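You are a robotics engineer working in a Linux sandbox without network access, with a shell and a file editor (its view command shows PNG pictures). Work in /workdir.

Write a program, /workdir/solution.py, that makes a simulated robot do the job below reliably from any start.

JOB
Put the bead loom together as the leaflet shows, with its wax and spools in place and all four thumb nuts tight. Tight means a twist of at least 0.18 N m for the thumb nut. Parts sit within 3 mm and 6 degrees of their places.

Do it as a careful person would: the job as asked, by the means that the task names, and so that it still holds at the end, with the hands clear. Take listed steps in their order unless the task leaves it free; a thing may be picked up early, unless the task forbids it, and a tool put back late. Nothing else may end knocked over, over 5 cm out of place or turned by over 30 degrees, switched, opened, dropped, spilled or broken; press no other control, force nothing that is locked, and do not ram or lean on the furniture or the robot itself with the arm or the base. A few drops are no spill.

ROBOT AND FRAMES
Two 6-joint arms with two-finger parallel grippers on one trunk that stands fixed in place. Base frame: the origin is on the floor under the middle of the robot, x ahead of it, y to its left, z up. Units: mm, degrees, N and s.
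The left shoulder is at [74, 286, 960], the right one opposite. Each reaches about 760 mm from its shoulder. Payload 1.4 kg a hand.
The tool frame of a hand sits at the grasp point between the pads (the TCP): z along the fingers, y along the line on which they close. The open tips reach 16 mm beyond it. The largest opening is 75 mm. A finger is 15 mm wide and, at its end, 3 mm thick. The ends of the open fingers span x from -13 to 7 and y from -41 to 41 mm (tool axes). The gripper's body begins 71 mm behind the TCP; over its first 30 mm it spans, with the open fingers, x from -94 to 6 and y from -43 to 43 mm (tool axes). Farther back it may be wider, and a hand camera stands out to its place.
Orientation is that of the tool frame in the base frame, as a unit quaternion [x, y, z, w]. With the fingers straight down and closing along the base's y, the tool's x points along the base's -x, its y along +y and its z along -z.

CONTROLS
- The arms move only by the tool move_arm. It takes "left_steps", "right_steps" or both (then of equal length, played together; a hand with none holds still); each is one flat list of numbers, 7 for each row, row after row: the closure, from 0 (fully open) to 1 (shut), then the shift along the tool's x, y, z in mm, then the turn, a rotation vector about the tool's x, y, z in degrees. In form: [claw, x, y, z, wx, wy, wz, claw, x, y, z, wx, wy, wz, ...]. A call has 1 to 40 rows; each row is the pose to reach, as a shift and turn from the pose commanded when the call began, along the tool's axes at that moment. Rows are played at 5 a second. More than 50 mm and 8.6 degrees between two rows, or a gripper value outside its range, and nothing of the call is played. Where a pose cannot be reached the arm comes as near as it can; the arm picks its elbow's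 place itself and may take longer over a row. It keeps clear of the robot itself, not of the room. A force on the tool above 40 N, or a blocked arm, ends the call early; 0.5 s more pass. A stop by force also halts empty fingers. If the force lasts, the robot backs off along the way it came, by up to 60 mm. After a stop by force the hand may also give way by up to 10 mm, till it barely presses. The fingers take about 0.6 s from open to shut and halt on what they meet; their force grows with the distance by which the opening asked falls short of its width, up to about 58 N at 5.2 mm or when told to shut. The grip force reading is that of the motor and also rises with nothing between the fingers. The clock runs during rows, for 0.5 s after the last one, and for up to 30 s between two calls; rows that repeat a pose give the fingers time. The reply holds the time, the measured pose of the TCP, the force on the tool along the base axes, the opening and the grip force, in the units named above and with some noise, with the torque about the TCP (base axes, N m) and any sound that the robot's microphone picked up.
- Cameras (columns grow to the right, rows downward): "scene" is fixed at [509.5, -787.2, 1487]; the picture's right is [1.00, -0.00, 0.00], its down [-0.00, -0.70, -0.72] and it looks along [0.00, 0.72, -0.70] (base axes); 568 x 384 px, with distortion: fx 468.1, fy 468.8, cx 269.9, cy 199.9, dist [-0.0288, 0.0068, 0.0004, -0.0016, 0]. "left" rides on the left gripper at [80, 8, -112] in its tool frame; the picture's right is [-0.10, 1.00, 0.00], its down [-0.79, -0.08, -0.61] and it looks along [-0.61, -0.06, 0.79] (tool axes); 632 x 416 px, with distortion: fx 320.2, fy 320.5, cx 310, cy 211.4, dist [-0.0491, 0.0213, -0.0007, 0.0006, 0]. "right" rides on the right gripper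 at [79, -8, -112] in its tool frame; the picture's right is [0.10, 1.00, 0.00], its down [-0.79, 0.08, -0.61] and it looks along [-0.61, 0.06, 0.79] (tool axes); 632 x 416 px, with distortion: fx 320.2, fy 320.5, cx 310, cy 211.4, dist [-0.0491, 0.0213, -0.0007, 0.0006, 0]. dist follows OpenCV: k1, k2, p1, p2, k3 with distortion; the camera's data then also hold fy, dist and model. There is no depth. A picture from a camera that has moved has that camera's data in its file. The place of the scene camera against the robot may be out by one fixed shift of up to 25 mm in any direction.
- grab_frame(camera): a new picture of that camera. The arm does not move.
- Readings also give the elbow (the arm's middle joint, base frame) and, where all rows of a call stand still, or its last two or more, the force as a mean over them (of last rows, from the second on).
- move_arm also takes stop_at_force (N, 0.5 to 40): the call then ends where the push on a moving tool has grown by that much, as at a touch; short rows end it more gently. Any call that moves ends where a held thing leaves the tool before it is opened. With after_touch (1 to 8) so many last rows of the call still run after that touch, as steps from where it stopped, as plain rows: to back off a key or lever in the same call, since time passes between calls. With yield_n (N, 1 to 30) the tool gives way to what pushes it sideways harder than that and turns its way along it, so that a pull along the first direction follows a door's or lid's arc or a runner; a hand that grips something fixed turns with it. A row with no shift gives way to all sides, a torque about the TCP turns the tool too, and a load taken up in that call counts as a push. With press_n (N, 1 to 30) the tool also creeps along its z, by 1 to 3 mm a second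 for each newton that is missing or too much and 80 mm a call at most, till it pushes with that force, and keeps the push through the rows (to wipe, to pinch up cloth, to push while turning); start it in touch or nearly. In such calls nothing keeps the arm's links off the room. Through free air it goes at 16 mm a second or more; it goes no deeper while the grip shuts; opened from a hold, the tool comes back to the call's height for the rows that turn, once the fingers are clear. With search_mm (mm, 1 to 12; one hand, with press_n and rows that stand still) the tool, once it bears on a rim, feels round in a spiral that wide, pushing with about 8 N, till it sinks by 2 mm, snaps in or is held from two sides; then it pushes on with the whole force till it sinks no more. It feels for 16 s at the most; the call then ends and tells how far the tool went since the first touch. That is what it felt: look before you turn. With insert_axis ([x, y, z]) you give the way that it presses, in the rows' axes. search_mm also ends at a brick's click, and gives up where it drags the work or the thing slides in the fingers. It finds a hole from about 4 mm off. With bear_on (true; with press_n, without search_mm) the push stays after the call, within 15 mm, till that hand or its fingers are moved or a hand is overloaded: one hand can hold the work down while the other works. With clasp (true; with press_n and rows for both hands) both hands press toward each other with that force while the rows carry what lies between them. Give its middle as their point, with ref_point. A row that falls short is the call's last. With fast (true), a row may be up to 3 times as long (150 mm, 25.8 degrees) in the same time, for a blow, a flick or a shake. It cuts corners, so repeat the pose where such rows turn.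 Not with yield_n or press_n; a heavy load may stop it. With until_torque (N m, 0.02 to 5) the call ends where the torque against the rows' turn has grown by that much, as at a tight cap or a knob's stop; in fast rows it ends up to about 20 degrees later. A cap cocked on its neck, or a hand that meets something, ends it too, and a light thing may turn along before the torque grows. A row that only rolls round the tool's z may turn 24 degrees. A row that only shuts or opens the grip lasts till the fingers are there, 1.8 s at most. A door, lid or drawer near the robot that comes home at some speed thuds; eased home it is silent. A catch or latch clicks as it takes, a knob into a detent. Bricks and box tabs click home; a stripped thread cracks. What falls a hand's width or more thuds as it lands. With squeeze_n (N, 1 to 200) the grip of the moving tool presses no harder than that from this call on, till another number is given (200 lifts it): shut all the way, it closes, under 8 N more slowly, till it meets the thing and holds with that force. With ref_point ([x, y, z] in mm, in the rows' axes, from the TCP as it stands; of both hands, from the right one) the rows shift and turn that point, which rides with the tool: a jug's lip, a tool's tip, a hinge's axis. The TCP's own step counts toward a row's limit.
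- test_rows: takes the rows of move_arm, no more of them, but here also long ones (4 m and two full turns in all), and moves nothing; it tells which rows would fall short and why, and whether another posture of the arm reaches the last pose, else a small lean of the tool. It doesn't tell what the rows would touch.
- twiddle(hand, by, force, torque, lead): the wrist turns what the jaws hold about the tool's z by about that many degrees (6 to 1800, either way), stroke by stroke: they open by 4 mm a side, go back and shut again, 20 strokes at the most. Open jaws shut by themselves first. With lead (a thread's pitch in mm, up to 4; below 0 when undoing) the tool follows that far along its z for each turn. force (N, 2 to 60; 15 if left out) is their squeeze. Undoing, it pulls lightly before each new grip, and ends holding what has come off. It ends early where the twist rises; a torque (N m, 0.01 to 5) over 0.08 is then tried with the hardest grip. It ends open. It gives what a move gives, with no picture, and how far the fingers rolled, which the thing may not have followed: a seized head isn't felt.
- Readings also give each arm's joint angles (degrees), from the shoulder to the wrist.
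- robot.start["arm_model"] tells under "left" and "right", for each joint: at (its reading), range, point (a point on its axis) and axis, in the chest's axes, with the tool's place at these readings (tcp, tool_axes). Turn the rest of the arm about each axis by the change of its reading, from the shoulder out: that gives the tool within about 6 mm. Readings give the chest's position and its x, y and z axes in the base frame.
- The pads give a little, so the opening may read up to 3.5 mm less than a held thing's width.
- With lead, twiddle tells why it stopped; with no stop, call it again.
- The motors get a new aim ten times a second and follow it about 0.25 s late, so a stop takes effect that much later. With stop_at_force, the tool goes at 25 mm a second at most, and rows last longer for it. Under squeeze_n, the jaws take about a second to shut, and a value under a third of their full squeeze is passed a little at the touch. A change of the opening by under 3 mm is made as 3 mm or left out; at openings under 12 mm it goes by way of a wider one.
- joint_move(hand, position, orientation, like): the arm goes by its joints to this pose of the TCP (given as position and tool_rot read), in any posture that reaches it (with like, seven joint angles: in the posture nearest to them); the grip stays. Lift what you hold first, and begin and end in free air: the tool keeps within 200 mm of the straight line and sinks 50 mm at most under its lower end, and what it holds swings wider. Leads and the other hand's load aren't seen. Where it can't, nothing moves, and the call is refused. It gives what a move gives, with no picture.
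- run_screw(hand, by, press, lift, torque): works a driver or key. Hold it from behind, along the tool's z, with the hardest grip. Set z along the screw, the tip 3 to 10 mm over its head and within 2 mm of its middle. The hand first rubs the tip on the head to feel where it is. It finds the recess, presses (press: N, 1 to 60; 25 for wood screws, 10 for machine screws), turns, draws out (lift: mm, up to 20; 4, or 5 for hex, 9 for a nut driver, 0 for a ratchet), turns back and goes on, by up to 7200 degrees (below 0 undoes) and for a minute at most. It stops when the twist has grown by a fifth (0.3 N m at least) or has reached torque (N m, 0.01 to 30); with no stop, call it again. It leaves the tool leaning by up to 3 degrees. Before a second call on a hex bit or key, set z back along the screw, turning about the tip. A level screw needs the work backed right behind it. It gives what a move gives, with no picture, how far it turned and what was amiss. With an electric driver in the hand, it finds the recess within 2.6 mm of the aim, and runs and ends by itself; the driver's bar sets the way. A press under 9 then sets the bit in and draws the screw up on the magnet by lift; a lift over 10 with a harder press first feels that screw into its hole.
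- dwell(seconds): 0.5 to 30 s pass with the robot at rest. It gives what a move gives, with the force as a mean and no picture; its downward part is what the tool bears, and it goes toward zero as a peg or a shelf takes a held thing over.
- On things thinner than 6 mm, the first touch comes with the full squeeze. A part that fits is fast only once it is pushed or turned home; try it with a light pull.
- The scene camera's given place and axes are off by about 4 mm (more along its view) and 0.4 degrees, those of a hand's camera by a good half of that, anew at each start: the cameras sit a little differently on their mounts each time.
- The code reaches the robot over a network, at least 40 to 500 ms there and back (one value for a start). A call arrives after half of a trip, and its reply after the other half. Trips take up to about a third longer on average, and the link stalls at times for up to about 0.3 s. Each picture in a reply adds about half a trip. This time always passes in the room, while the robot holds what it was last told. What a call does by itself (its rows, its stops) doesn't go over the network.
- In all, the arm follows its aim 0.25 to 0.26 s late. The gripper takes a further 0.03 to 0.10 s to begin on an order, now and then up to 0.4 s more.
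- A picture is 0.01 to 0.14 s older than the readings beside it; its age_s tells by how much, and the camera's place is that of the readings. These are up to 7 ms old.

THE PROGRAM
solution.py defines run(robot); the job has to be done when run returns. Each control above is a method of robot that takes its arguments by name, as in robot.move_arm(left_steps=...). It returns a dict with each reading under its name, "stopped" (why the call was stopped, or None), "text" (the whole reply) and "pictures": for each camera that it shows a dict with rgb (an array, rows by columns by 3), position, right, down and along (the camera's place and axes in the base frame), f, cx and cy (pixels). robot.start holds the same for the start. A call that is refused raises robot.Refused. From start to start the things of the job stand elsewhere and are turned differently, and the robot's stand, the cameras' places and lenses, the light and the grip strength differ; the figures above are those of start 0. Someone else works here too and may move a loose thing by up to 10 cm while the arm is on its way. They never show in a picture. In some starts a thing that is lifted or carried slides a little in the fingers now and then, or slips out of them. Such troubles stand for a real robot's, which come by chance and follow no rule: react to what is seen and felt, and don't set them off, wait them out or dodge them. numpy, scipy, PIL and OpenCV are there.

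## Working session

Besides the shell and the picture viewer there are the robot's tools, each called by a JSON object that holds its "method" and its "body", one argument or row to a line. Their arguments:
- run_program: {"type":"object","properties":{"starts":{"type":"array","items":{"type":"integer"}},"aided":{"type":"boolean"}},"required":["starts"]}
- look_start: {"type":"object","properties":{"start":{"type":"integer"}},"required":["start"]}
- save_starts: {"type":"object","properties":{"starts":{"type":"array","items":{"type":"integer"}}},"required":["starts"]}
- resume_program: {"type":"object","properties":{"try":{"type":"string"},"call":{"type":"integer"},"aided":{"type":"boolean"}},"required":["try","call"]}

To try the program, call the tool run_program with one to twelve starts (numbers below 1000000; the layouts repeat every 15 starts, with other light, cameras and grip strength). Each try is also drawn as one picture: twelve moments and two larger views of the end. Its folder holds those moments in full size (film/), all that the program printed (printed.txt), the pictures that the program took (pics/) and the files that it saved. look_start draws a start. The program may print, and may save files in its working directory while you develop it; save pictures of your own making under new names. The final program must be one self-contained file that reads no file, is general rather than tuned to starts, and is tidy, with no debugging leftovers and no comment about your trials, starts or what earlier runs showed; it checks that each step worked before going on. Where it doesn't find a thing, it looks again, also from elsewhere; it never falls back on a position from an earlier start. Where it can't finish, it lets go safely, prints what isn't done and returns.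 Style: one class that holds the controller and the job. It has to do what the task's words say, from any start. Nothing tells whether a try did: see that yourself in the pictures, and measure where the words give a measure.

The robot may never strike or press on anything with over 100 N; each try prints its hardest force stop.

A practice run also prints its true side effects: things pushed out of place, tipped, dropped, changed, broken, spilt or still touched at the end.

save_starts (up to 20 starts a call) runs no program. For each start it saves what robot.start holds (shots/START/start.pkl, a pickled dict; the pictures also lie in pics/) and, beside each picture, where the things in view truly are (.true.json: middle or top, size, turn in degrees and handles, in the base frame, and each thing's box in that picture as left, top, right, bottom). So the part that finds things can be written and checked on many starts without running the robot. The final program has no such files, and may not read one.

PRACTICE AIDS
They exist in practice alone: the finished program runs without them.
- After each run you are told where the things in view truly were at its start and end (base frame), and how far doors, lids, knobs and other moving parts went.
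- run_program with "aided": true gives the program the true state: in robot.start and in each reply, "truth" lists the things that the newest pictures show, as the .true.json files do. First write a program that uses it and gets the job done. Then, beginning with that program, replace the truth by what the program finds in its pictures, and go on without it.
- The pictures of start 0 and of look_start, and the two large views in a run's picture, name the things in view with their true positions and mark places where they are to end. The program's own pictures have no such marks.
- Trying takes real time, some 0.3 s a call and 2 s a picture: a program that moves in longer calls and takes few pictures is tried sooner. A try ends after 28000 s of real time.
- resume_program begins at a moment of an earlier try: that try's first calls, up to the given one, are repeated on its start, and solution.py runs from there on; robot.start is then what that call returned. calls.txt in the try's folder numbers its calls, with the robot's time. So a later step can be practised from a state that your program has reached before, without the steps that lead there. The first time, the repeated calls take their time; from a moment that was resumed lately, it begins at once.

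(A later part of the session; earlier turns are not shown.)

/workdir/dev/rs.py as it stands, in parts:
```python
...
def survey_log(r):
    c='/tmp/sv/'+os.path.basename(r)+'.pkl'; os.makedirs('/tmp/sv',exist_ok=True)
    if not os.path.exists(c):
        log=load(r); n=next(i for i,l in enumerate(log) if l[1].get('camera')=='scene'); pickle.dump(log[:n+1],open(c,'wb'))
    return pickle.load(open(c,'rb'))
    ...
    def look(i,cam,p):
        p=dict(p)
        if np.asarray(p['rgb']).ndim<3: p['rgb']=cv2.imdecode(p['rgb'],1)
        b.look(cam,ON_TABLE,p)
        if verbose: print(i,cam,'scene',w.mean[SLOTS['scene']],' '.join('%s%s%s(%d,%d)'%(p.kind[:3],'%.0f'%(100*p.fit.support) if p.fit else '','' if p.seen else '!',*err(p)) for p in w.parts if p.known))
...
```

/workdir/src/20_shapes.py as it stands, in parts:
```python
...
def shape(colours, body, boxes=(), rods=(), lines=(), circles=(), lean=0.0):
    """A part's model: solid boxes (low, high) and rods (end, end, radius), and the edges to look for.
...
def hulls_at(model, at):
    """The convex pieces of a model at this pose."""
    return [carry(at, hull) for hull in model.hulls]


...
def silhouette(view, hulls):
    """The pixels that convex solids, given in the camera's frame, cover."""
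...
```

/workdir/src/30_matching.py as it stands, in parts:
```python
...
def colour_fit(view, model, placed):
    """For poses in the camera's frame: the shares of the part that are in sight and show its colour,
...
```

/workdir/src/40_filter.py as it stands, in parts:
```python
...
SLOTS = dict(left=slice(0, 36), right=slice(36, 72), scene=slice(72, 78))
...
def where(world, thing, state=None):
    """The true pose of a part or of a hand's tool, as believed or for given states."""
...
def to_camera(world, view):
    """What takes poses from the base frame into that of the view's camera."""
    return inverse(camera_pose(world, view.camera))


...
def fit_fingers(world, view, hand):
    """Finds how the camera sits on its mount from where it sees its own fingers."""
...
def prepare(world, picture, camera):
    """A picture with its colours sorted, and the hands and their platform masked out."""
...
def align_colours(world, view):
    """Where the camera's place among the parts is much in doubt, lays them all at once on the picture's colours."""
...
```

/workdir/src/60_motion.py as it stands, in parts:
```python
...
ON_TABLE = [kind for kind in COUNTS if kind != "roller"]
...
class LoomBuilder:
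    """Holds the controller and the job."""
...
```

```bash
cd /workdir; cat dev/rs.py; cat dev/part.py; cat dev/build.sh; ls runs | tail -50 | tr '\n' ' '; ls /tmp/sv | wc -l
```

```text
"""rs.py RUN [last call] [v]: replays the survey's pictures"""
from y1 import *
def load(r): return pickle.loads(b''.join(open(f,'rb').read() for f in sorted(glob.glob(f'{r}/log.pkl*'))))[0]
KIND={'loom bed':'bed','thread wax':'wax','warp spool':'spool','loom side':'side','comb bar':'comb','thumb nut':'nut','roller rest':'rest'}
def survey_log(r):
    c='/tmp/sv/'+os.path.basename(r)+'.pkl'; os.makedirs('/tmp/sv',exist_ok=True)
    if not os.path.exists(c):
        log=load(r); n=next(i for i,l in enumerate(log) if l[1].get('camera')=='scene'); pickle.dump(log[:n+1],open(c,'wb'))
    return pickle.load(open(c,'rb'))
def replay(r,verbose=False):
    log=survey_log(r); b=LoomBuilder(Record(start=log[0][2])); w=b.world; truth={}
    for l in log:
        for t in l[2].get('truth') or []:
            if t['name'] in KIND: truth.setdefault(KIND[t['name']],[]).append(t['centre'][:2])
    def err(p): d=where(w,p)[:2,3]-np.array(truth.get(p.kind,[where(w,p)[:2,3]])); return d[np.argmin(np.linalg.norm(d,axis=1))]
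    def look(i,cam,p):
        p=dict(p)
        if np.asarray(p['rgb']).ndim<3: p['rgb']=cv2.imdecode(p['rgb'],1)
        b.look(cam,ON_TABLE,p)
        if verbose: print(i,cam,'scene',w.mean[SLOTS['scene']],' '.join('%s%s%s(%d,%d)'%(p.kind[:3],'%.0f'%(100*p.fit.support) if p.fit else '','' if p.seen else '!',*err(p)) for p in w.parts if p.known))
    for cam in ('scene',*HANDS): look(0,cam,log[0][2]['pictures'][cam])
    for i,(n,k,rep) in enumerate(log[1:],1):
        if n=='grab_frame': look(i,k['camera'],rep['pictures'][k['camera']])
        else: note_readings(w,rep)
    return b,{p.kind+str(i):err(p) for i,p in enumerate(w.parts) if p.known and p.kind!='leaflet'}
if __name__=='__main__': replay(glob.glob('/workdir/runs/'+sys.argv[1]+'*')[0],True)
def main(robot): start_traced(robot,stop_after='side',patience=3).build()
#!/bin/bash
# build.sh probe.py : sources + spy + probe -> solution.py
cd /workdir; cat src/*.py dev/wrap.py "$@" > solution.py; python3 -m py_compile solution.py && python3 dev/smoke.py | tail -4
061_start141 061_start142 061_start143 061_start144 061_start146 061_start148 061_start150 061_start152 061_start163 062_start150 063_start150 064_start141 065_start141 066_start164 066_start165 066_start166 066_start167 066_start168 066_start169 066_start170 066_start171 066_start172 066_start173 066_start174 066_start175 067_start176 067_start177 067_start178 067_start179 067_start180 067_start181 067_start182 067_start183 067_start184 067_start185 067_start186 067_start187 068_start188 068_start189 068_start190 068_start191 068_start192 068_start193 068_start194 068_start195 068_start196 068_start197 068_start198 068_start199 069_start190 1
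```

```bash
cd /workdir/dev; time python3 rs.py 069_start190; cat ../src/30_matching.py
```

```text
0 scene scene [ 1.2  2.8 16.4  0.5 -0.5  0.1] lea83(0,0) sid75(3,10) sid54(7,10) com74(1,12) com74(2,11)
0 left scene [-7.6 30.6 10.6  0.3 -0.6  0. ] bed70(17,-13) lea(0,0) sid15!(-29,19) sid10!(-25,19) com23!(-31,22) com12!(-30,20) spo69(-2,-22) wax76(-1,-17) nut75(6,-5) nut72(11,-3)
0 right scene [-11.6  33.3  10.1   0.2  -0.7   0. ] bed65(15,-8) lea(0,0) sid14!(-32,23) sid3!(-29,24) com!(-35,26) com29!(-33,24) spo!(-1,-19) spo75(2,-13) wax76(0,-14) nut73(5,-3) nut69(10,0) nut70(8,-8) nut68(4,-20)
3 left scene [-13.6  38.    9.1   0.2  -0.7  -0. ] bed74(12,-4) lea(0,0) sid31!(-38,25) sid14!(-35,26) com!(-40,28) com!(-39,27) spo!(1,-14) spo!(1,-9) wax!(-1,-10) nut!(4,0) nut76(7,1) nut77(6,-5) nut!(2,-15)
5 left scene [-13.9  50.3   6.6   0.2  -0.7  -0.2] bed75(6,-5) lea(0,0) sid15!(-52,25) sid24!(-49,25) com78(6,-11) com!(-53,27) spo69(6,-9) spo70(5,-7) wax76(5,-9) nut74(4,-6) nut76(4,-5) nut76(5,-7) nut71(6,-8)
7 left scene [-13.9  52.1   6.2   0.2  -0.7  -0.2] bed72(5,-5) lea(0,0) sid27!(-54,25) sid73(3,-4) com!(7,-10) com!(-55,27) spo!(7,-9) spo!(5,-7) wax!(6,-9) nut!(4,-7) nut!(3,-7) nut!(4,-7) nut!(7,-7)
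10 right scene [-14.4  52.5   6.1   0.1  -0.7  -0.2] bed73(4,-4) lea(0,0) res61(1,-5) sid!(-55,26) sid76(2,-3) com!(6,-8) com23!(-55,27) spo69(6,-7) spo72(5,-6) wax72(5,-8) nut73(3,-6) nut72(2,-6) nut74(4,-6) nut74(6,-6)
12 right scene [-14.9  52.8   6.1   0.1  -0.7  -0.2] bed71(4,-4) lea(0,0) res!(1,-4) sid19!(-55,26) sid!(2,-3) com72(6,-7) com21!(-56,28) spo!(5,-6) spo72(4,-5) wax77(5,-7) nut72(3,-5) nut63(2,-5) nut73(3,-5) nut!(5,-6)
14 right scene [-14.9  52.8   6.1   0.1  -0.7  -0.2] bed74(4,-4) lea(0,0) res!(1,-4) sid6!(-55,26) sid!(2,-3) com!(6,-8) com78(6,-4) spo73(5,-7) spo72(4,-5) wax75(5,-7) nut72(3,-5) nut!(2,-5) nut71(3,-5) nut75(6,-6)
16 scene scene [-8.5 58.3  2.7  0.  -0.6 -0. ] bed72(-60,19) lea(0,0) res3!(1,-4) sid76(-62,18) sid75(-59,19) com72(-64,20) com74(-63,19) spo0!(6,-6) spo0!(5,-4) wax32(6,-6) nut0!(3,-5) nut0!(2,-5) nut6!(4,-5) nut0!(6,-5)


def colour_logs(view):
    """For each pixel: how warm, how green and how bright it is, as logarithms."""
    logs = np.log(view.image + 8)
    return logs[..., 0] - logs[..., 2], logs[..., 1] - (logs[..., 0] + logs[..., 2]) / 2, logs.mean(axis=2)


def rays_to_height(view, camera, pixels, height):
    """Where the rays through the pixels meet a level plane."""
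    matrix = np.array([[view.focal[0], 0, view.centre[0]], [0, view.focal[1], view.centre[1]], [0, 0, 1]])
    flat = cv2.undistortPoints(np.asarray(pixels, float).reshape(-1, 1, 2), matrix, view.distortion).reshape(-1, 2)
    rays = np.c_[flat, np.ones(len(flat))] @ camera[:3, :3].T
    return camera[:3, 3] + rays * ((height - camera[2, 3]) / np.minimum(rays[:, 2], -1e-3))[:, None]


def table_tint(view, camera):
    """The colour of the table top, which is the coolest large surface in front of the robot."""
    ground = np.array([[x, y, TABLE] for x in range(200, 700, 8) for y in range(-400, 400, 8)])
    pixels = project(view, carry(inverse(camera), ground))
    columns, rows = np.round(pixels[in_sight(view, pixels)]).astype(int).T
    colours = np.stack(colour_logs(view), axis=-1)[rows, columns]
    colours = colours[colours[:, 2] > np.median(colours[:, 2]) - 0.6]
    return np.median(colours[np.abs(colours[:, 0] - np.percentile(colours[:, 0], 15)) < 0.07], axis=0)


def sort_colours(view, tint):
    """Gives the view a map (0 to 1) for each colour that matters, judged against the table's."""
    def ramp(values, zero, one):
        return np.clip((values - zero) / (one - zero), 0, 1).astype(np.float32)

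    warm, green, bright = (logs - usual for logs, usual in zip(colour_logs(view), tint))
    hue, coloured = green / np.maximum(warm, 0.3), ramp(warm, 0.38, 0.52)
    glare, dimmest = ramp(view.image[..., 0], 238, 250), view.image.min(axis=2)
    white = np.maximum(ramp(np.log(dimmest + 8) - tint[2], 0.1, 0.22) * ramp(warm, 0.08, 0.14), ramp(dimmest, 232, 244))
    plain = ramp(np.abs(warm + 0.03), 0.22, 0.14) * ramp(np.abs(green), 0.07, 0.04)
    view.colours = dict(
        table=plain * ramp(bright, -1.3, -1.0) * (1 - glare),
        red=coloured * ramp(hue, -0.1, -0.2), brown=coloured * ramp(hue, -0.22, -0.14) * ramp(hue, 0.04, 0.015),
        pale=np.maximum(coloured * ramp(hue, 0.24, 0.18), glare * ramp(warm, 0.25, 0.35)) * ramp(hue, 0.01, 0.04),
        yellow=coloured * ramp(hue, 0.1, 0.16), white=white * ramp(green, 0.08, 0.04))
    blank = cv2.morphologyEx((view.colours["white"] > 0.5).astype(np.uint8), cv2.MORPH_CLOSE, np.ones((5, 5), np.uint8))
    view.colours["print"] = np.zeros_like(white)
    for outline in cv2.findContours(blank, cv2.RETR_EXTERNAL, cv2.CHAIN_APPROX_SIMPLE)[0]:
        cv2.fillConvexPoly(view.colours["print"], cv2.convexHull(outline), 1.0)


def own_colour(view, model):
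    return np.minimum(sum(view.colours[name] for name in model.colours.split()), 1.0)


def colour_fit(view, model, placed):
    """For poses in the camera's frame: the shares of the part that are in sight and show its colour,
    and the shares round it that are in sight, show another colour and show the table."""
    def look_up(points, *maps):
        seen, rows, columns = sightings(view, carry(placed, points))
        return np.stack([seen] + [seen * values[rows, columns] for values in maps])

    own, table = own_colour(view, model), view.colours["table"]
    inside = look_up(model.inside, own, table).mean(axis=-1)
    around = np.maximum(*(look_up(points, 1 - own, table) for points in model.around)).mean(axis=-1)
    score = 1.3 * inside[1] - 0.3 * inside[0] - 0.7 * inside[2] + 1.5 * around[1] + 0.5 * around[2] - around[0]
    return Record(score=score / 2, seen=np.minimum(inside[0], around[0]), own=inside[1] / (inside[0] + 1e-6),
                  bare=inside[2] / (inside[0] + 1e-6), other=around[1] / (around[0] + 1e-6),
                  table=around[2] / (around[0] + 1e-6))


def coarse_search(placed, spread, score):
    """The change of a pose, within its spread (6 x 6), that scores best; the score also takes the round (0 to 5)."""
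    draws = np.random.default_rng(0)
    values, vectors = np.linalg.eigh(spread)
    scale = vectors * np.sqrt(np.maximum(values, 0))
    middle, scatter = np.zeros(6), 1.5 * np.eye(6)
    for number, count in enumerate((1200, 400, 300, 300, 300, 200)):
        samples = middle + draws.standard_normal((count, 6)) @ scatter.T
        scores = score(placed @ twist(samples @ scale.T), number) - 0.004 * (samples ** 2).sum(axis=1)
        best = samples[np.argsort(-scores)[:16]]
        middle = best[:6].mean(axis=0)
        scatter = np.linalg.cholesky(np.cov(best.T) + 0.15 * scatter @ scatter.T)
    return scale @ middle


def edge_fit(view, poses, points, normals, reach):
    """For poses in the camera's frame, how well edge points with these normals lie on the picture's edges."""
    layers = np.round(np.arctan2(normals[:, 1], normals[:, 0]) * 6 / np.pi).astype(int) % 6
    seen, rows, columns = sightings(view, carry(poses, points))
    return np.where(seen, edge_maps(view, reach)[layers, rows, columns], 0.3).mean(axis=-1)


def edge_search(view, placed, points, normals, spread):
    """The change of a pose that lays its edge points best on the picture's edges."""
    reaches = (20 if spread[0, 0] > 16 else 12, 12, 5, 5, 2, 2)
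    return coarse_search(placed, spread, lambda poses, number: edge_fit(view, poses, points, normals, reaches[number]))


def lengthwise_search(view, placed, points, normals, done, doubt):
    """The shift along a long part at which its ends and holes fit best; so much of the doubt is used up already."""
    shares = np.linspace(-3, 3, 61)
    shifts = shares * doubt - done
    scores = edge_fit(view, placed @ shift(shifts[:, None] * X), points, normals, 2) - 0.004 * shares ** 2
    return shifts[np.argmax(scores)]


def pixel_change(view, placed, points):
    """How the points' pixels (n x 2) follow a change of the pose (n x 2 x 6)."""
    pixels = project(view, carry(placed @ twist(0.01 * np.eye(7, 6, -1)), points))
    return np.moveaxis(pixels[1:] - pixels[0], 0, -1) / 0.01


def match(view, model, placed, spread, others, search=None):
    """Fits a model to the picture, starting from a pose in the camera's frame and its spread (6 x 6).

    Others are the solids that may hide it: (model, pose, whether it goes along with a correction).
    Where the spread is wide, a search by "colours" or by "edges" comes first.
    Returns the pose, the share of edges found, and the curvature and slope of the fit.
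    """
    shown = visible_edges(view, model, placed, [], 12.0)[0]
    change = pixel_change(view, placed, shown if len(shown) else model.corners)
    doubt, offset = np.sqrt(np.einsum("nai,ij,naj->", change, spread, change) / (2 * len(change))), np.zeros(6)
    if doubt > 4 and search == "colours":
        offset, doubt = coarse_search(placed, spread, lambda poses, _: colour_fit(view, model, poses).score), 3.0
    elif doubt > 3 and search == "edges":
        points, _, normals = visible_edges(view, model, placed, [(model, placed)], 5.0)
        if len(points):
            offset, doubt = edge_search(view, placed, points, normals, spread), 2.5
    stiffness = np.linalg.inv(spread)
    for number, blur in enumerate(np.geomspace(np.clip(doubt, 1.5, 5.0), 1.0, 3)):
        guess = placed @ twist(offset)
        solids = [(other, guess @ inverse(placed) @ at if along else at) for other, at, along in others]
        points, pixels, normals = visible_edges(view, model, guess, [(model, guess)] + solids)
        if len(points) < 10:
            return None
        rates = np.einsum("na,nai->ni", normals, pixel_change(view, guess, points))
        coarseness = np.maximum(1.0, 0.35 * view.focal[0] / carry(guess, points)[:, 2])
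        steps, strengths = find_steps(view, pixels, normals, np.ceil(2.5 * max(blur, coarseness.max())))
        worth, step = 1.2 / np.sqrt(len(points)) / (0.5 * coarseness) ** 2, np.zeros(6)
        for share in np.geomspace(1, 0.6, 5):
            width = share * np.maximum(blur, coarseness)[:, None]
            weights = strengths * np.exp(-0.5 * ((steps - (rates @ step)[:, None]) / width) ** 2)
            weights /= weights.sum(axis=1, keepdims=True) + 0.15
            curvature = rates.T @ (rates * (worth * weights.sum(axis=1))[:, None])
            slope = rates.T @ (worth * (weights * steps).sum(axis=1))
            step = np.linalg.solve(curvature + stiffness, slope - stiffness @ offset)
        offset = untwist(twist(offset) @ twist(step))
        if number == 0 and search == "colours" and model.body[0] > 3 * model.body[1]:
            guess = placed @ twist(offset)
            offset[0] += lengthwise_search(view, guess, points, normals, offset[0], np.sqrt(spread[0, 0]))
    return Record(pose=placed @ twist(offset), support=weights.sum(axis=1).mean(), count=len(points),
                  curvature=curvature, slope=slope - curvature @ step)


def likely_places(view, camera, model, taken):
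    """Poses on the table where the picture's colours, outside the taken pixels, suggest such a part."""
    _, width, _, top = model.body
    middle = carry(model.resting, model.inside.mean(axis=0))
    rows, columns = 2 * np.array(np.nonzero(((own_colour(view, model) > 0.6) & ~taken & ~view.blocked)[::2, ::2]))
    if not len(rows):
        return []
    places = rays_to_height(view, camera, np.c_[columns, rows], TABLE + middle[2])
    bare = cv2.erode(view.colours["table"], np.ones((3, 3))) > 0.8
    to_table = cv2.distanceTransform((~bare).astype(np.uint8), cv2.DIST_L2, 3)[rows, columns]
    to_table *= np.linalg.norm(places - camera[:3, 3], axis=1) / view.focal[0]
    places = places[(places[:, 0] > 60) & (np.linalg.norm(places[:, :2], axis=1) < 1100) & (to_table < 2 * width + top)]
    places = places[np.unique(np.round(places[:, :2] / (2.5 + width / 6)), axis=0, return_index=True)[1]]
    if not len(places):
        return []
    yaws = np.zeros(1) if model.round else np.arange(-180, 0, 5.0 if model.kind == "side" else 10.0)
    places = places[::1 + len(places) * len(yaws) // 60000]
    poses = (shift(places)[:, None] @ turn(Z, yaws) @ shift(-middle)).reshape(-1, 4, 4)
    scores = np.concatenate([colour_fit(view, model, inverse(camera) @ some @ model.resting).score
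                             for some in np.array_split(poses, 1 + len(poses) // 4000)])
    found = []
    while len(found) < 7 and scores.max() > 0.3:
        found.append(poses[np.argmax(scores)])
        offsets = carry(inverse(found[-1]), carry(poses, middle)) - middle
        scores[(np.abs(offsets[:, :2]) < np.array(model.body[:2]) + 10).all(axis=1)] = 0
    return [place @ model.resting for place in found]
real	0m23.131s
user	0m23.864s
sys	0m0.529s
```

```bash
cd /workdir; sed -n 1,420p src/60_motion.py
```

```text
# ---------------------------------------------------------------------------------------- robot

STEPS = ("wax", "spool", "side", "roller", "comb", "nut")
ON_TABLE = [kind for kind in COUNTS if kind != "roller"]
SQUEEZE = dict(wax=18.0, spool=22.0, side=50.0, roller=35.0, comb=40.0, nut=30.0)
NUT_SQUEEZE, SEATED_TORQUE, TIGHT_TORQUE, LAST_STROKE = 46.0, 0.24, 0.26, 56.0
# A dying shake of the joints, which leaves each in the middle of its friction.
SHAKE = np.outer([1, -0.8, 0.6, -0.45, 0.3, -0.15, 0], [0.5, 0.5, -0.6, 1, 1, 1])
# Where to try next when a part doesn't find its way in: along the pads and across them.
WANDER = np.array([[0, 0], [0, 0], [-2.2, 0], [2.2, 0], [0, 2], [0, -2], [-4.4, 0], [4.4, 0]])
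# By how much a held part looks farther from the hand's camera than it is.
DEPTH_BIAS = dict(wax=0.6, spool=1.2, side=1.0, roller=0.0, comb=0.0, nut=0.35)
# How far a level hand would skid forwards as it presses down; a leaning one aims short by its share of that.
SKID = 1.5


class Setback(Exception):
    """A step didn't go as planned; it may be tried again."""


class Deadlock(Exception):
    """Trying again is of no use."""


class LoomBuilder:
    """Holds the controller and the job."""

    def __init__(self, robot):
        self.robot, self.reply = robot, robot.start
        self.world = new_world(robot.start)
        self.aims = dict(self.world.read)
        self.openings = dict.fromkeys(HANDS, FULL_OPENING)
        self.searches = dict.fromkeys(COUNTS, 0)
        self.errand = (None, None)

    # ------------------------------------------------------------------------------------ moving

    def play(self, hand, aims, openings=None, **options):
        """Moves through poses as the arm reads them; tells whether it came through without a stop."""
        aims = np.array(aims).reshape(-1, 4, 4)
        openings = np.broadcast_to(self.openings[hand] if openings is None else openings, len(aims))
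        while len(aims):
            rows = np.c_[1 - openings / FULL_OPENING, untwist(inverse(self.aims[hand]) @ aims)][:40]
            count = np.argmax(np.append(np.linalg.norm(rows[:, 4:], axis=1) > 165, True))
            self.reply = self.robot.move_arm(**{hand + "_steps": rows[:count].ravel().tolist()}, **options)
            note_readings(self.world, self.reply)
            self.aims[hand], self.openings[hand] = aims[count - 1], openings[count - 1]
            if self.reply["stopped"] or "out of reach" in self.reply["text"]:
                self.aims[hand] = self.world.read[hand]
                return False
            aims, openings = aims[count:], openings[count:]
        return True

    def sweep(self, hand, aims, openings=None, **options):
        """Moves through poses as the arm reads them, where any stop is a setback."""
        if not self.play(hand, aims, openings, **options):
            raise Setback((self.reply["stopped"] or f"the {hand} hand fell short of its aim").split(";")[0])

    def grip(self, hand, opening, **options):
        self.play(hand, [self.aims[hand]] * 2, opening, **options)

    def grips(self, hand, part):
        """Tells whether the fingers stand as far apart as when they hold the part."""
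        return abs(self.world.opening[hand] + 1 - hold_on(part.model)[0]) < 4.5

    def held(self, hand):
        return next((part for part in self.world.parts if part.known and part.parent == hand), None)

    def travel(self, hand, goal, opening=None, past=()):
        """Takes the tool through free air to a true pose, past what stands about and any further solids."""
        world, load, self.errand = self.world, self.held(hand), (hand, goal)
        opening = self.openings[hand] if opening is None else opening
        points = hand_points(max(opening, world.opening[hand]))
        if load:
            points = np.vstack([points, carry(seen_from(world, hand, load), part_points(load.model))])
        maps = height_maps(world, extra=past)
        corners = route(world, hand, maps, points, self.aims[hand], reading_for(world, hand, goal))
        if corners is None:
            raise Setback("there is no clear way for the hand")
        legs = [joint_path(world.arms[hand], leg, 26.0 if load else 42.0, 8.0) for leg in zip(corners, corners[1:])]
        self.sweep(hand, np.concatenate([np.concatenate([leg, leg[-1:]]) for leg in legs])[:-1], opening)

    def slide(self, hand, goal, step=12.0, shake=0.0):
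        """Takes the tool straight to a true pose, and shakes it there if asked."""
        arm, self.errand = self.world.arms[hand], (hand, goal)
        aims = blend(self.aims[hand], reading_for(self.world, hand, goal), step)
        if shake:
            aims = np.concatenate([aims, forward(arm, joints_for(arm, aims[-1])[0] + shake * SHAKE)[0]])
        self.sweep(hand, aims)

    def settle(self, hand, goal):
        """Brings the tool to rest at a true pose in free air; what it then lacks is made up for from here on."""
        for _ in range(3):
            self.slide(hand, goal, shake=1.0)
            miss = untwist(inverse(self.aims[hand]) @ self.world.read[hand])
            if np.linalg.norm(miss[:3]) > 4 and self.reply[hand + "_contact_force"][2] > 5:
                raise Setback("the hand bears on something")
            self.aims[hand] = self.aims[hand] @ twist(0.7 * miss)
            if np.linalg.norm(miss[:3]) < 3.5 and np.linalg.norm(miss[3:]) < 1.2:
                return

    def reach(self, hand, goal, leeway=1.5):
        """Takes the tool straight down to a true pose; where friction holds it off, it comes down anew."""
        self.slide(hand, goal, 8.0)
        for allowed in (leeway, 2.8, 3.5):
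            miss = goal[:3, 3] - where(self.world, hand)[:3, 3]
            if np.linalg.norm(miss) > allowed:
                self.play(hand, shift(np.clip(0.85 * miss, -6, 6) + np.outer([6, 6, 0], Z)) @ self.aims[hand])

    def above(self, hand, goal, height, way=Z):
        """The pose that far over the goal, or as far as the arm can."""
        raised = shift(np.linspace(0, height, 12)[:, None] * way / way[2]) @ goal
        slack = slack_at(self.world, hand, raised)
        fine = (slack > 1.5) & (np.minimum.accumulate(slack) > min(slack[0], 0) - 4)
        return raised[np.flatnonzero(fine).max(initial=0)]

    def stance(self, hand, swivel, radius, height, lean):
        """A pose in free air, swivelled outwards as far as walls allow; it leans more if the wrist needs that."""
        world, yaws = self.world, (swivel - np.arange(0, 60, 5.0)) * (1 if hand == "left" else -1)
        spots = standing(*world.arms[hand].base[:2], yaws, height) @ shift(radius * X)
        tools = spots[:, None] @ pointing(0, lean + np.arange(0, 30, 2.0))
        tools = tools[:, np.argmax(slack_at(world, hand, tools[0]) > 3)]
        return tools[np.argmax(room(height_maps(world), tools, hand_points(FULL_OPENING)))]

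    def park(self, hand, past=()):
        goal = self.stance(hand, 45, 250, 1000, 0)
        if np.linalg.norm((goal - where(self.world, hand))[:3, 3]) > 40:
            self.travel(hand, goal, past=past)

    def make_way_for(self, hand):
        self.park(other_hand(hand))

    # ------------------------------------------------------------------------------------ seeing

    def look(self, camera, kinds=(), picture=None):
        """Takes a picture, follows the known parts in it and looks for missed ones and those of the given kinds."""
        world = self.world
        view = prepare(world, picture or self.robot.grab_frame(camera=camera)["pictures"][camera], camera)
        if camera in world.unmounted and not self.held(camera) and fit_fingers(world, view, camera):
            world.unmounted.remove(camera)
        follow_parts(world, view)
        missed = [part.kind for part in world.parts if part.known and part.parent is None and part.fit and part.misses]
        kinds = [kind for kind in {*kinds, *missed} if camera != "scene" or not SHAPES[kind].round]
        discover(world, view, kinds)
        for part in world.parts:
            if part.kind == "roller" and part.kind in kinds and part.misses and not part.known and camera != "scene":
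                check_rest(world, view, part)
        map_table(world, view)
        return view

    def glance(self, hand, swivel, radius, height, kinds):
        self.make_way_for(hand)
        self.travel(hand, self.stance(hand, swivel, radius, height, -4), SHUT)
        self.look(hand, kinds)

    def look_over(self, kinds):
        """Looks at the whole table, with the arms out of the way."""
        for hand in HANDS:
            self.park(hand)
        self.look("scene", kinds)

    def survey(self):
        """Looks for the parts from over the table."""
        world = self.world
        for hand, swivels in (("left", (-45, -15, 20)), ("right", (-40, 0, 35))):
            for swivel in swivels:
                with suppress(Setback):
                    self.glance(hand, swivel, 290, 975, ON_TABLE)
        self.look_over(ON_TABLE)
        for kind in ("bed", "rest"):
            self.search(kind, lambda: getattr(world, kind).known)
        with suppress(Setback):
            self.search("nut", lambda: all(part.known for part in world.parts if part.kind == "nut"))
        for roller, slot in zip([part for part in world.parts if part.kind == "roller"], REST_SLOTS):
            set_part(world, roller, world.rest, slot, [3, 0.7, 0.5, 0, 0.3, 0.5])

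    def look_at(self, hand, point, roll, kinds, distance=310.0, lean=-12.0):
        """Looks past the fingers at a point; the hand leans more or keeps farther off if it has to."""
        world, choices = self.world, np.array(list(product(np.arange(lean, 46, 2.0), distance + np.arange(0, 91, 30))))
        leans, distances = choices[np.argsort(choices @ [1, 0.5], kind="stable")].T
        aims = world.mounts[hand][:3, 3] + distances[:, None] * unit(np.array([-0.35, 0.0, 1.0]))
        tools = shift(point) @ pointing(bearing(world.arms[hand], point), leans, roll) @ shift(-aims)
        clear = room(height_maps(world), tools, hand_points(SHUT)) == len(MARGINS)
        tools = tools[clear & (slack_at(world, hand, tools) > 6)]
        if not len(tools):
            raise Setback("the hand can't get there to look")
        self.make_way_for(hand)
        self.travel(hand, tools[0], SHUT)
        return self.look(hand, kinds)

    def scan(self, hand, point, roll, kind):
        """Looks for a kind of part round a point; what may be a dropped one is looked at again from close by."""
        world, view = self.world, self.look_at(hand, point, roll, [kind])
        part = next((part for part in world.parts if part.kind == kind and part.dropped and not part.known), None)
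        find = part and find_dropped(world, view, kind)
        for lean, share, swing in ((14, 1, 0), (-12, 0.7, 0), (0, 0, 60)) if find else ():
            with suppress(Setback):
                point, length = find.middle[:3, 3], find.model.body[0]
                broadside = wrap(2 * (bearing(world.arms[hand], point) + 90 - heading(find.middle))) / 2
                swing += share * (broadside if length > 30 else roll)
                view = self.look_at(hand, point, swing, [], 200 + length, lean)
                closer = find_dropped(world, view, kind)
                if closer and closer.sure:
                    return adopt(world, view, part, closer)
                find = closer or find

    def search(self, kind, found):
        """Looks for a kind of part from one place after another, first where one was lost."""
        if found():
            return
        world, roll = self.world, (0, 50, -50)[self.searches[kind] % 3]
        unknown = [part for part in world.parts if part.kind == kind and not part.known]
        lost, table = [where(world, part)[:2, 3] for part in unknown if part.misses], GROUND[world.bare][:, :2]
        spots = [np.array([x, y]) for x in (300.0, 470.0, 640.0) for y in (-90, 90, -270, 270, -450, 450, -630, 630)]
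        spots = [spot for spot in spots if np.count_nonzero(np.abs(table - spot).max(axis=1) < 90) > 12]
        if lost:
            spots = lost + sorted(spots, key=lambda spot: np.linalg.norm(spot - lost[0]))
        for number, spot in enumerate(spots):
            empty = [hand for hand in HANDS if not self.held(hand)]
            empty.sort(key=lambda hand: np.linalg.norm(world.arms[hand].base[:2] - spot))
            for hand in empty[:2 if number < 5 else 1]:
                with suppress(Setback):
                    self.scan(hand, np.append(spot, TABLE), roll, kind)
                if found():
                    return
        self.searches[kind] += 1
        self.look_over([kind])
        if not found():
            count_as_dropped(world, kind)
            raise (Setback if self.searches[kind] < 3 else Deadlock)(f"a {kind} can't be found")

    def confirm_bed(self):
        """Tells whether the last picture showed the bed where it should be; if not, finds it anew."""
        bed = self.world.bed
        if not bed.fit or bed.fit.count < 80 or bed.fit.support > 0.36:
            return True
        lose(self.world, bed)
        self.look_over(["bed"])
        self.search("bed", lambda: bed.known)
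        return False

    def watch_load(self, move):
        """Makes sure that the part is still in the hand, and measures how it sits there."""
        if not self.grips(move.hand, move.part):
            let_fall(self.world, move.part)
            raise Setback(f"the {move.part.kind} isn't in the hand")
        self.look(move.hand)

    # --------------------------------------------------------------------------- taking and placing

    def approach(self, move):
        """Brings the fingers down to the part, looking twice on the way; returns the pose that they were to take."""
        world, hand, part = self.world, move.hand, move.part
        planned, clear = where(world, part) @ move.take, max(part.model.body[3], 14.0)
        way = way_out(planned) if part.kind == "roller" and move.grip is not None else Z
        self.make_way_for(hand)
        self.travel(hand, self.above(hand, planned, clear + 45, way), move.opening)
        for height in (clear + 8, None):
            loosen(world, part, on_table(2.0, 0.1 if part.model.round else 1.5))
            self.look(hand, [part.kind] if part.parent is None else [])
            if part.misses:
                lose(world, part)
                raise Setback(f"the {part.kind} isn't where it was")
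            if part.model.round and part.fit and not (height or part.seen or part.dropped):
                let_fall(world, part)
                raise Setback(f"the {part.kind} doesn't seem to stand upright")
            goal = where(world, part) @ move.take
            change = untwist(inverse(planned) @ goal)
            if np.linalg.norm(change[:3]) > 15 or np.linalg.norm(change[3:]) > 8:
                raise Setback(f"the {part.kind} stands elsewhere")
            if height:
                self.settle(hand, self.above(hand, goal, height, way))
        self.reach(hand, goal)
        return goal

    def drag(self, move):
        """Draws the part along the table and looks where it has got to."""
        world, hand, part = self.world, move.hand, move.part
        self.approach(move)
        lose(world, part, move.place)
        self.slide(hand, move.place @ move.take, 7.0)
        self.slide(hand, self.above(hand, move.place @ move.take, 50))
        self.search(part.kind, lambda: part.known)

    def seize(self, move, goal):
        """Shuts the fingers, which were to be at the goal, on the part."""
        world, hand, part = self.world, move.hand, move.part
        miss = untwist(inverse(where(world, hand)) @ goal) * [1, 0, 1, 0, 1, 0]
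        self.grip(hand, 0.0, squeeze_n=SQUEEZE[part.kind])
        if part.dropped and not self.grips(hand, part):
            let_fall(world, part)
            raise Setback(f"the fingers have missed the {part.kind}")
        askew = abs(move.take[0, 1]) if part.kind == "comb" else 0.0
        set_part(world, part, hand, twist(miss) @ inverse(move.grip), [1.0 + 10 * askew, 0.5, 1.0, 1.5, 1.0, 1.0])
        part.dropped = False

    def take(self, move):
        """Grips the part and lifts it clear."""
        self.seize(move, self.approach(move))
        self.lift(move.hand, move.part)
        self.watch_load(move)

    def lift(self, hand, part):
        """Raises a gripped part; one that reaches under the arms' platform is first drawn out sideways."""
        tool = where(self.world, hand)
        covered = PLATFORM_TOP[:, 0].max() + 12 - carry(where(self.world, part), part.model.corners)[:, 0].min()
        if covered > 0:
            across = tool[:3, 1] * [1, 1, 0] / tool[0, 1] if abs(tool[0, 1]) > 0.6 else X
            self.slide(hand, shift(18 * Z) @ tool, 6.0)
            tool = shift(covered * across) @ tool
            self.slide(hand, shift(18 * Z) @ tool, 8.0)
        self.slide(hand, self.above(hand, tool, max(part.model.body[3], 14.0) + 30), 10.0)

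    def tool_for(self, move, height=0.0):
        """The tool's pose that holds the part, as it now sits in the hand, this far over its place."""
        world = self.world
        tools = alike_tools(move.part.model, seen_from(world, move.hand, move.part))
        tool = tools[np.argmax(np.einsum("nij,ij->n", tools[:, :3, :3], move.put[:3, :3]))]
        return shift(height * Z) @ where(world, move.parent) @ move.place @ tool

    def departure(self, move):
        return departure(move.part.model, where(self.world, move.part), where(self.world, move.parent) @ move.place)

    def check_hold(self, move):
        """Makes sure that the hand can still set the part in its place, however it has slid in the fingers."""
        world, tool = self.world, self.tool_for(move)
        slid = untwist(inverse(where(world, move.parent) @ move.place @ move.put) @ tool)
        points = hand_points(move.width + 7)
        if np.abs(slid).max() > 5 and np.isinf(effort(world, move.hand, height_maps(world), tool, points, 20)):
            raise Setback(f"the {move.part.kind} has slid too far in the fingers")

    def bring(self, move):
        """Carries the part over its place and lowers it; where it stands on a rim, tries again a little aside."""
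        kind, tool = move.part.kind, move.place @ move.put
        entry, closing = ENTRY[kind] if move.parent else 0.0, unit(tool[:3, 1] * [1, 1, 0])
        lead = DEPTH_BIAS[kind] - SKID * tool[:3, 2] @ np.cross(closing, Z)
        for along, across in (0.7 * WANDER[:6] if kind == "nut" else WANDER) + [lead, 0]:
            aim = changed(move, place=shift(along * np.cross(closing, Z) + across * closing) @ move.place)
            if self.hover(aim, entry):
                if self.lower(aim, entry) or move.parent is None:
                    return
                height = entry + 20 - self.departure(aim)[1]
                self.slide(move.hand, self.above(move.hand, where(self.world, move.hand), height), 6.0)
        raise Setback(f"the {move.part.kind} doesn't go into its place")

    def hover(self, move, entry):
        """Brings the part to rest just over its way in; tells whether the bed stood where it was believed to."""
        world, hand = self.world, move.hand
        self.check_hold(move)
        high = self.above(hand, self.tool_for(move), entry + 28)
        if apart(high, where(world, hand)) > 15:
            self.travel(hand, high)
        loosen(world, world.bed, on_table(1.0, 0.3))
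        self.watch_load(move)
        if not self.confirm_bed() or apart(self.tool_for(move), high) > 25:
            return False
        for _ in range(3):
            self.check_hold(move)
            self.settle(hand, self.above(hand, self.tool_for(move), entry + 12))
            self.watch_load(move)
            if self.departure(move)[0] < 2.5:
                break
        return True

    def lower(self, move, entry):
        """Lets the part down under a light push, steering and shaking it in; tells whether it came home."""
        world, trim, lowest, stalls = self.world, np.zeros(3), np.inf, 0
        while True:
            miss = (where(world, move.part) - where(world, move.parent) @ move.place)[:3, 3]
            height, aside, entered = miss[2], miss * [1, 1, 0], miss[2] < entry - 3
            lowest, stalls = (height, 0) if height < lowest - 1.5 else (lowest, stalls + 1)
            off_stud = move.parent and move.part.kind == "nut" and entered and np.linalg.norm(aside) > 3
            if not off_stud and (height < 1.2 or (stalls > 1 and height < np.clip(entry / 2, 3, 4))):
                return True
            if off_stud or stalls > (7 if entered else 2):
                return False
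            if not entered or (stalls and np.linalg.norm(aside) > 1.5):
                trim = np.clip(trim - 0.7 * aside, -6, 6)
            level = max(height - (15 if entered else 7.5 + stalls / 2), -4.5 - stalls)
            self.slide(move.hand, shift(trim) @ self.tool_for(move, level), 3.5, 0.8 + stalls / 8 if stalls else 0.0)
            if stalls % 2:
                loosen(world, world.bed, on_table(0.5, 0.2))
                self.watch_load(move)

    def release(self, move):
        """Lets go, backs off and checks that the part sits where it should."""
        world, hand, part = self.world, move.hand, move.part
        self.grip(hand, move.width + 9)
        hand_over(world, part, move.parent)
        loosen(world, part, [1, 1, 1, 2, 2, 1])
        loosen(world, world.bed, on_table(1.0, 0.5))
        if part.model.fall:
            let_fall(world, part)
        elif move.parent is None:
            stand_on_table(world, part)
        tool = where(world, hand)
        self.slide(hand, self.above(hand, tool, max(part.model.body[3], 14.0) + 25, way_out(tool)), 12.0)
        self.look(hand)
        if move.parent is not None:
            self.check_seat(move)
        elif part.known and part.fit and not part.seen:
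            let_fall(world, part)

    def check_seat(self, move):
        """Makes sure that the part sits where it should; if the last picture leaves a doubt, looks from elsewhere."""
        world, part = self.world, move.part
        for roll, support in ((None, 0.42), (0, 0.36), (60, 0.3), (-60, 0.3)):
            if roll is not None:
                loosen(world, part, [1.5, 1.5, 1.5, 3, 3, 2])
                with suppress(Setback):
                    self.look_at(move.hand, where(world, part)[:3, 3], roll, [])
            if part.seen and part.fit.support > support and sits(world, part, move.place):
                return fit_in(world, part, move.place)
        let_fall(world, part)
        raise Setback(f"the {part.kind} doesn't sit in its place")

    def set_aside(self, hand):
        """Puts what the hand holds on a free spot of the table."""
```

```bash
cd /workdir/dev; cat > /tmp/t1.py <<'E'
import sys; sys.path.insert(0,'/workdir/dev')
import rs, y1
from rs import *
r=glob.glob('/workdir/runs/069_start190')[0]
log=survey_log(r); b=LoomBuilder(Record(start=log[0][2])); w=b.world
def pic(p):
    p=dict(p)
    if np.asarray(p['rgb']).ndim<3: p['rgb']=cv2.imdecode(p['rgb'],1)
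    return p
b.look('scene',ON_TABLE,pic(log[0][2]['pictures']['scene']))
p=pic(log[0][2]['pictures']['left'])
view=prepare(w,p,'left'); print(fit_fingers(w,view,'left'))
def draw(img,col):
    back=to_camera(w,view)
    for part in w.parts:
        if part.known:
            s=silhouette(view,hulls_at(part.model,back@where(w,part)))
            cs=cv2.findContours((s>0).astype(np.uint8),cv2.RETR_EXTERNAL,cv2.CHAIN_APPROX_SIMPLE)[0]
            cv2.drawContours(img,cs,-1,col,1)
            c=colour_fit(view,part.model,back@where(w,part)); print(part.kind,'score %.2f seen %.2f'%(c.score,c.seen))
img=np.ascontiguousarray(p['rgb']).copy()
draw(img,(0,0,255)); print(w.mean[SLOTS['scene']])
align_colours(w,view); print('after colours',w.mean[SLOTS['scene']])
draw(img,(0,255,0))
sc=pic(log[0][2]['pictures']['scene'])['rgb']
out=np.zeros((416,1200,3),np.uint8); out[:img.shape[0],:img.shape[1]]=img; out[:sc.shape[0],632:632+sc.shape[1]]=sc
cv2.imwrite('/workdir/v/a.png',out[...,::-1])
E
python3 /tmp/t1.py
```

```text
True
leaflet score -0.00 seen 0.14
side score -0.05 seen 0.25
side score 0.05 seen 0.50
comb score 0.09 seen 0.45
comb score 0.03 seen 0.80
[ 1.2  2.8 16.4  0.5 -0.5  0.1]
after colours [ 5.2  6.7 15.6  0.5 -0.5  0.1]
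leaflet score -0.00 seen 0.20
side score 0.41 seen 0.45
side score 0.50 seen 0.66
comb score 0.14 seen 0.52
comb score 0.17 seen 0.91
```

View /workdir/v/a.png

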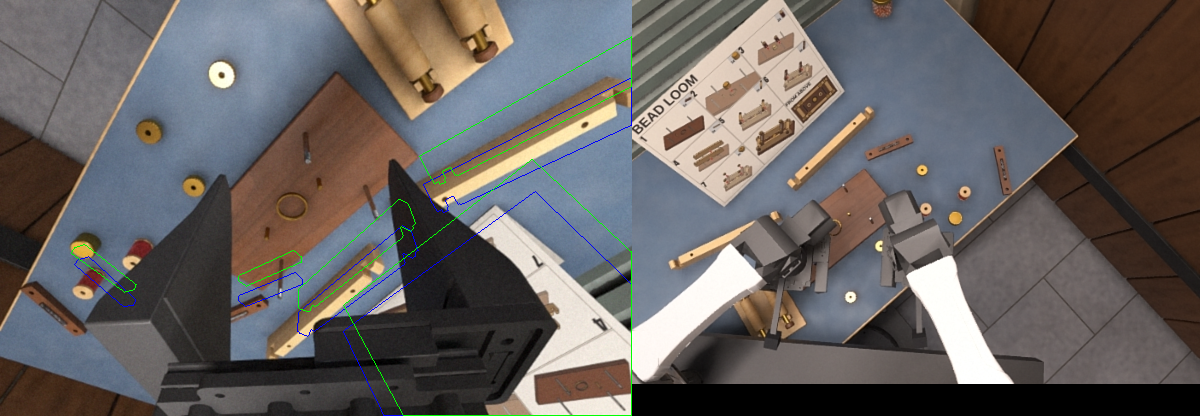

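```bash
cd /workdir/dev; cat >> /tmp/t1.py <<'E'
maps=[view.colours[k] for k in ('table','pale','brown','white','yellow','red')]
g=np.vstack([np.hstack(maps[:3]),np.hstack(maps[3:])])
cv2.imwrite('/workdir/v/b.png',cv2.resize((g*255).astype(np.uint8),None,fx=0.6,fy=0.6))
print(p['rgb'][150,540],p['rgb'][130,540],w.tints)
E
python3 /tmp/t1.py | tail -1; grep -n "leaflet" ../src/*.py; sed -n 1,60p ../src/50_planning.py; ls ../runs/*/log.pkl* | sed 's/.*runs.//;s/.log.*//' | sort -u | wc -l; df -h /tmp | tail -1
```

```text
[251 228 169] [145 115  83] {'scene': array([-0.2, -0. ,  4.8], dtype=float32), 'left': array([-0.3, -0. ,  4.9], dtype=float32)}
../src/10_geometry.py:1:"""Assembles the bead loom: wax, spools, sides, rollers, comb bars and thumb nuts, in the leaflet's order.
../src/20_shapes.py:147:    leaflet = shape("print", (210, 148.5, 0, 0), lines=zip(sheet, np.roll(sheet, 1, axis=0)), lean=LEAFLET_SLOPE)
../src/20_shapes.py:148:    for points in (leaflet.inside, leaflet.around, leaflet.corners, *leaflet.hulls):
../src/20_shapes.py:150:    shapes = dict(bed=bed, leaflet=leaflet, rest=rest, side=side, comb=comb,
../src/40_filter.py:5:COUNTS = dict(bed=1, leaflet=1, rest=1, side=2, comb=2, roller=2, spool=2, wax=1, nut=4)
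../src/40_filter.py:36:    world.bed, world.leaflet, world.rest = world.parts[:3]
../src/40_filter.py:304:        align_edges(world, view, [part for size, part in by_size if size >= 60 and part is not world.leaflet])
../src/40_filter.py:309:        if size < 60 or part.parent == view.camera or part is world.leaflet:
../src/40_filter.py:310:            part.seen |= part.known and part is world.leaflet
../src/40_filter.py:339:            whole = colours.seen > (0.55 if kind in ("bed", "leaflet") else 0.85)
../src/40_filter.py:340:            distinct = kind == "leaflet" or (colours.other > 0.7 and colours.table > 0.35 and colours.bare < 0.15)
../src/40_filter.py:360:    for group in (["bed"], ["leaflet"], ["rest"], ["side"], ["comb", "roller"], ["spool", "wax", "nut"]):
../src/50_planning.py:30:        if part.kind == "leaflet":
../src/55_dropped.py:10:    """The view with the leaflet's drawings and the edges of all known parts masked out."""
../src/60_motion.py:550:        """Does the next thing for this step of the leaflet; tells whether there was any."""


# ------------------------------------------------------------------------------------- planning

CELL, MAP_CORNER, MAP_SHAPE = 2.0, np.array([-200.0, -1000.0]), (650, 1000)
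MARGINS = (2.0, 4.0, 7.0, 14.0, 30.0)
RELAY_COST, STROKE_STEP, NUT_OPENING, EASY_ELBOW, RUN_UP = 9.0, 4.0, 38.0, 52.0, 110.0


def cells(points):
    index = np.round((points[..., :2] - MAP_CORNER) / CELL).astype(int)
    return np.clip(index[..., 0], 0, MAP_SHAPE[0] - 1), np.clip(index[..., 1], 0, MAP_SHAPE[1] - 1)


def open_floor(world):
    """Points on the floor between which no wall stands: round the table, the platform and where the hands began."""
    table = GROUND[cv2.erode(world.bare.astype(np.uint8), np.ones((3, 3), np.uint8), borderValue=0) > 0]
    points = np.vstack([table, PLATFORM_TOP, *(carry(read, hand_points(SHUT)) for read in world.first_read.values())])
    corners = points[cv2.convexHull(points[:, :2].astype(np.float32), returnPoints=False)]
    return (corners * [1, 1, 0] + ring(np.zeros(3), Z, 30, 8)[0]).reshape(-1, 3)


def relief(world, without=(), extra=()):
    """The height at each spot of walls, robot and the parts that stand still."""
    hulls = [open_floor(world), PLATFORM_TOP, *extra]
    for part in world.parts:
        if not part.known or part.parent in HANDS or any(part is other for other in without):
            continue
        at = where(world, part)
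        if part.kind == "leaflet":
            slope = np.tan(np.radians(LEAFLET_SLOPE))
            hulls += [carry(at, box_corners([-215, y, 0], [215, 200, min((y + 8) * slope, 270)]))
                      for y in range(-4, 150, 4)]
        else:
            hulls += hulls_at(part.model, at)
    heights = np.full(MAP_SHAPE, 3000, np.float32)
    for hull in sorted(hulls, key=lambda hull: hull[:, 2].max()):
        outline = np.round((hull[:, 1::-1] - MAP_CORNER[::-1]) / CELL * 8).astype(np.int32)
        cv2.fillConvexPoly(heights, cv2.convexHull(outline), float(hull[:, 2].max()), shift=3)
    return heights


def height_maps(world, without=(), extra=()):
    """How high a point has to stay over each spot to keep each of the margins."""
    heights = relief(world, without, extra)
    return np.array([np.maximum(widened(heights, int(margin / CELL)) + 0.7 * margin, TABLE + 1) for margin in MARGINS])


def hand_points(opening):
    """Points all over the fingers, the gripper's body, the wrist and the camera, in the tool frame."""
    points = [skin([-94, -44, -101], [6, 44, -71], 9), skin([72, -20, -130], [94, 20, -106], 12),
              skin([-10, -6, -135], [72, 6, -120], 12)]
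    points += [ring(np.array([-44.0, 0, z]), Z, 33 if z > -230 else 62, 16)[0] for z in range(-110, -270, -14)]
    for z in np.r_[16:-5:-4, -10:-72:-7]:
        back, thickness = (np.interp(-z, -FINGER[:, 0], FINGER[:, i]) for i in (1, 2))
        outline = skin([back, 0, -1], [FINGER_FRONT, thickness, 1], 7)
        outline = np.unique(outline * [1, 1, 0], axis=0) + [0, opening / 2, z]
        points += [outline, outline * [1, -1, 1]]
    return np.vstack(points)

197
/dev/vda        252G   25G   57G  31% /
```

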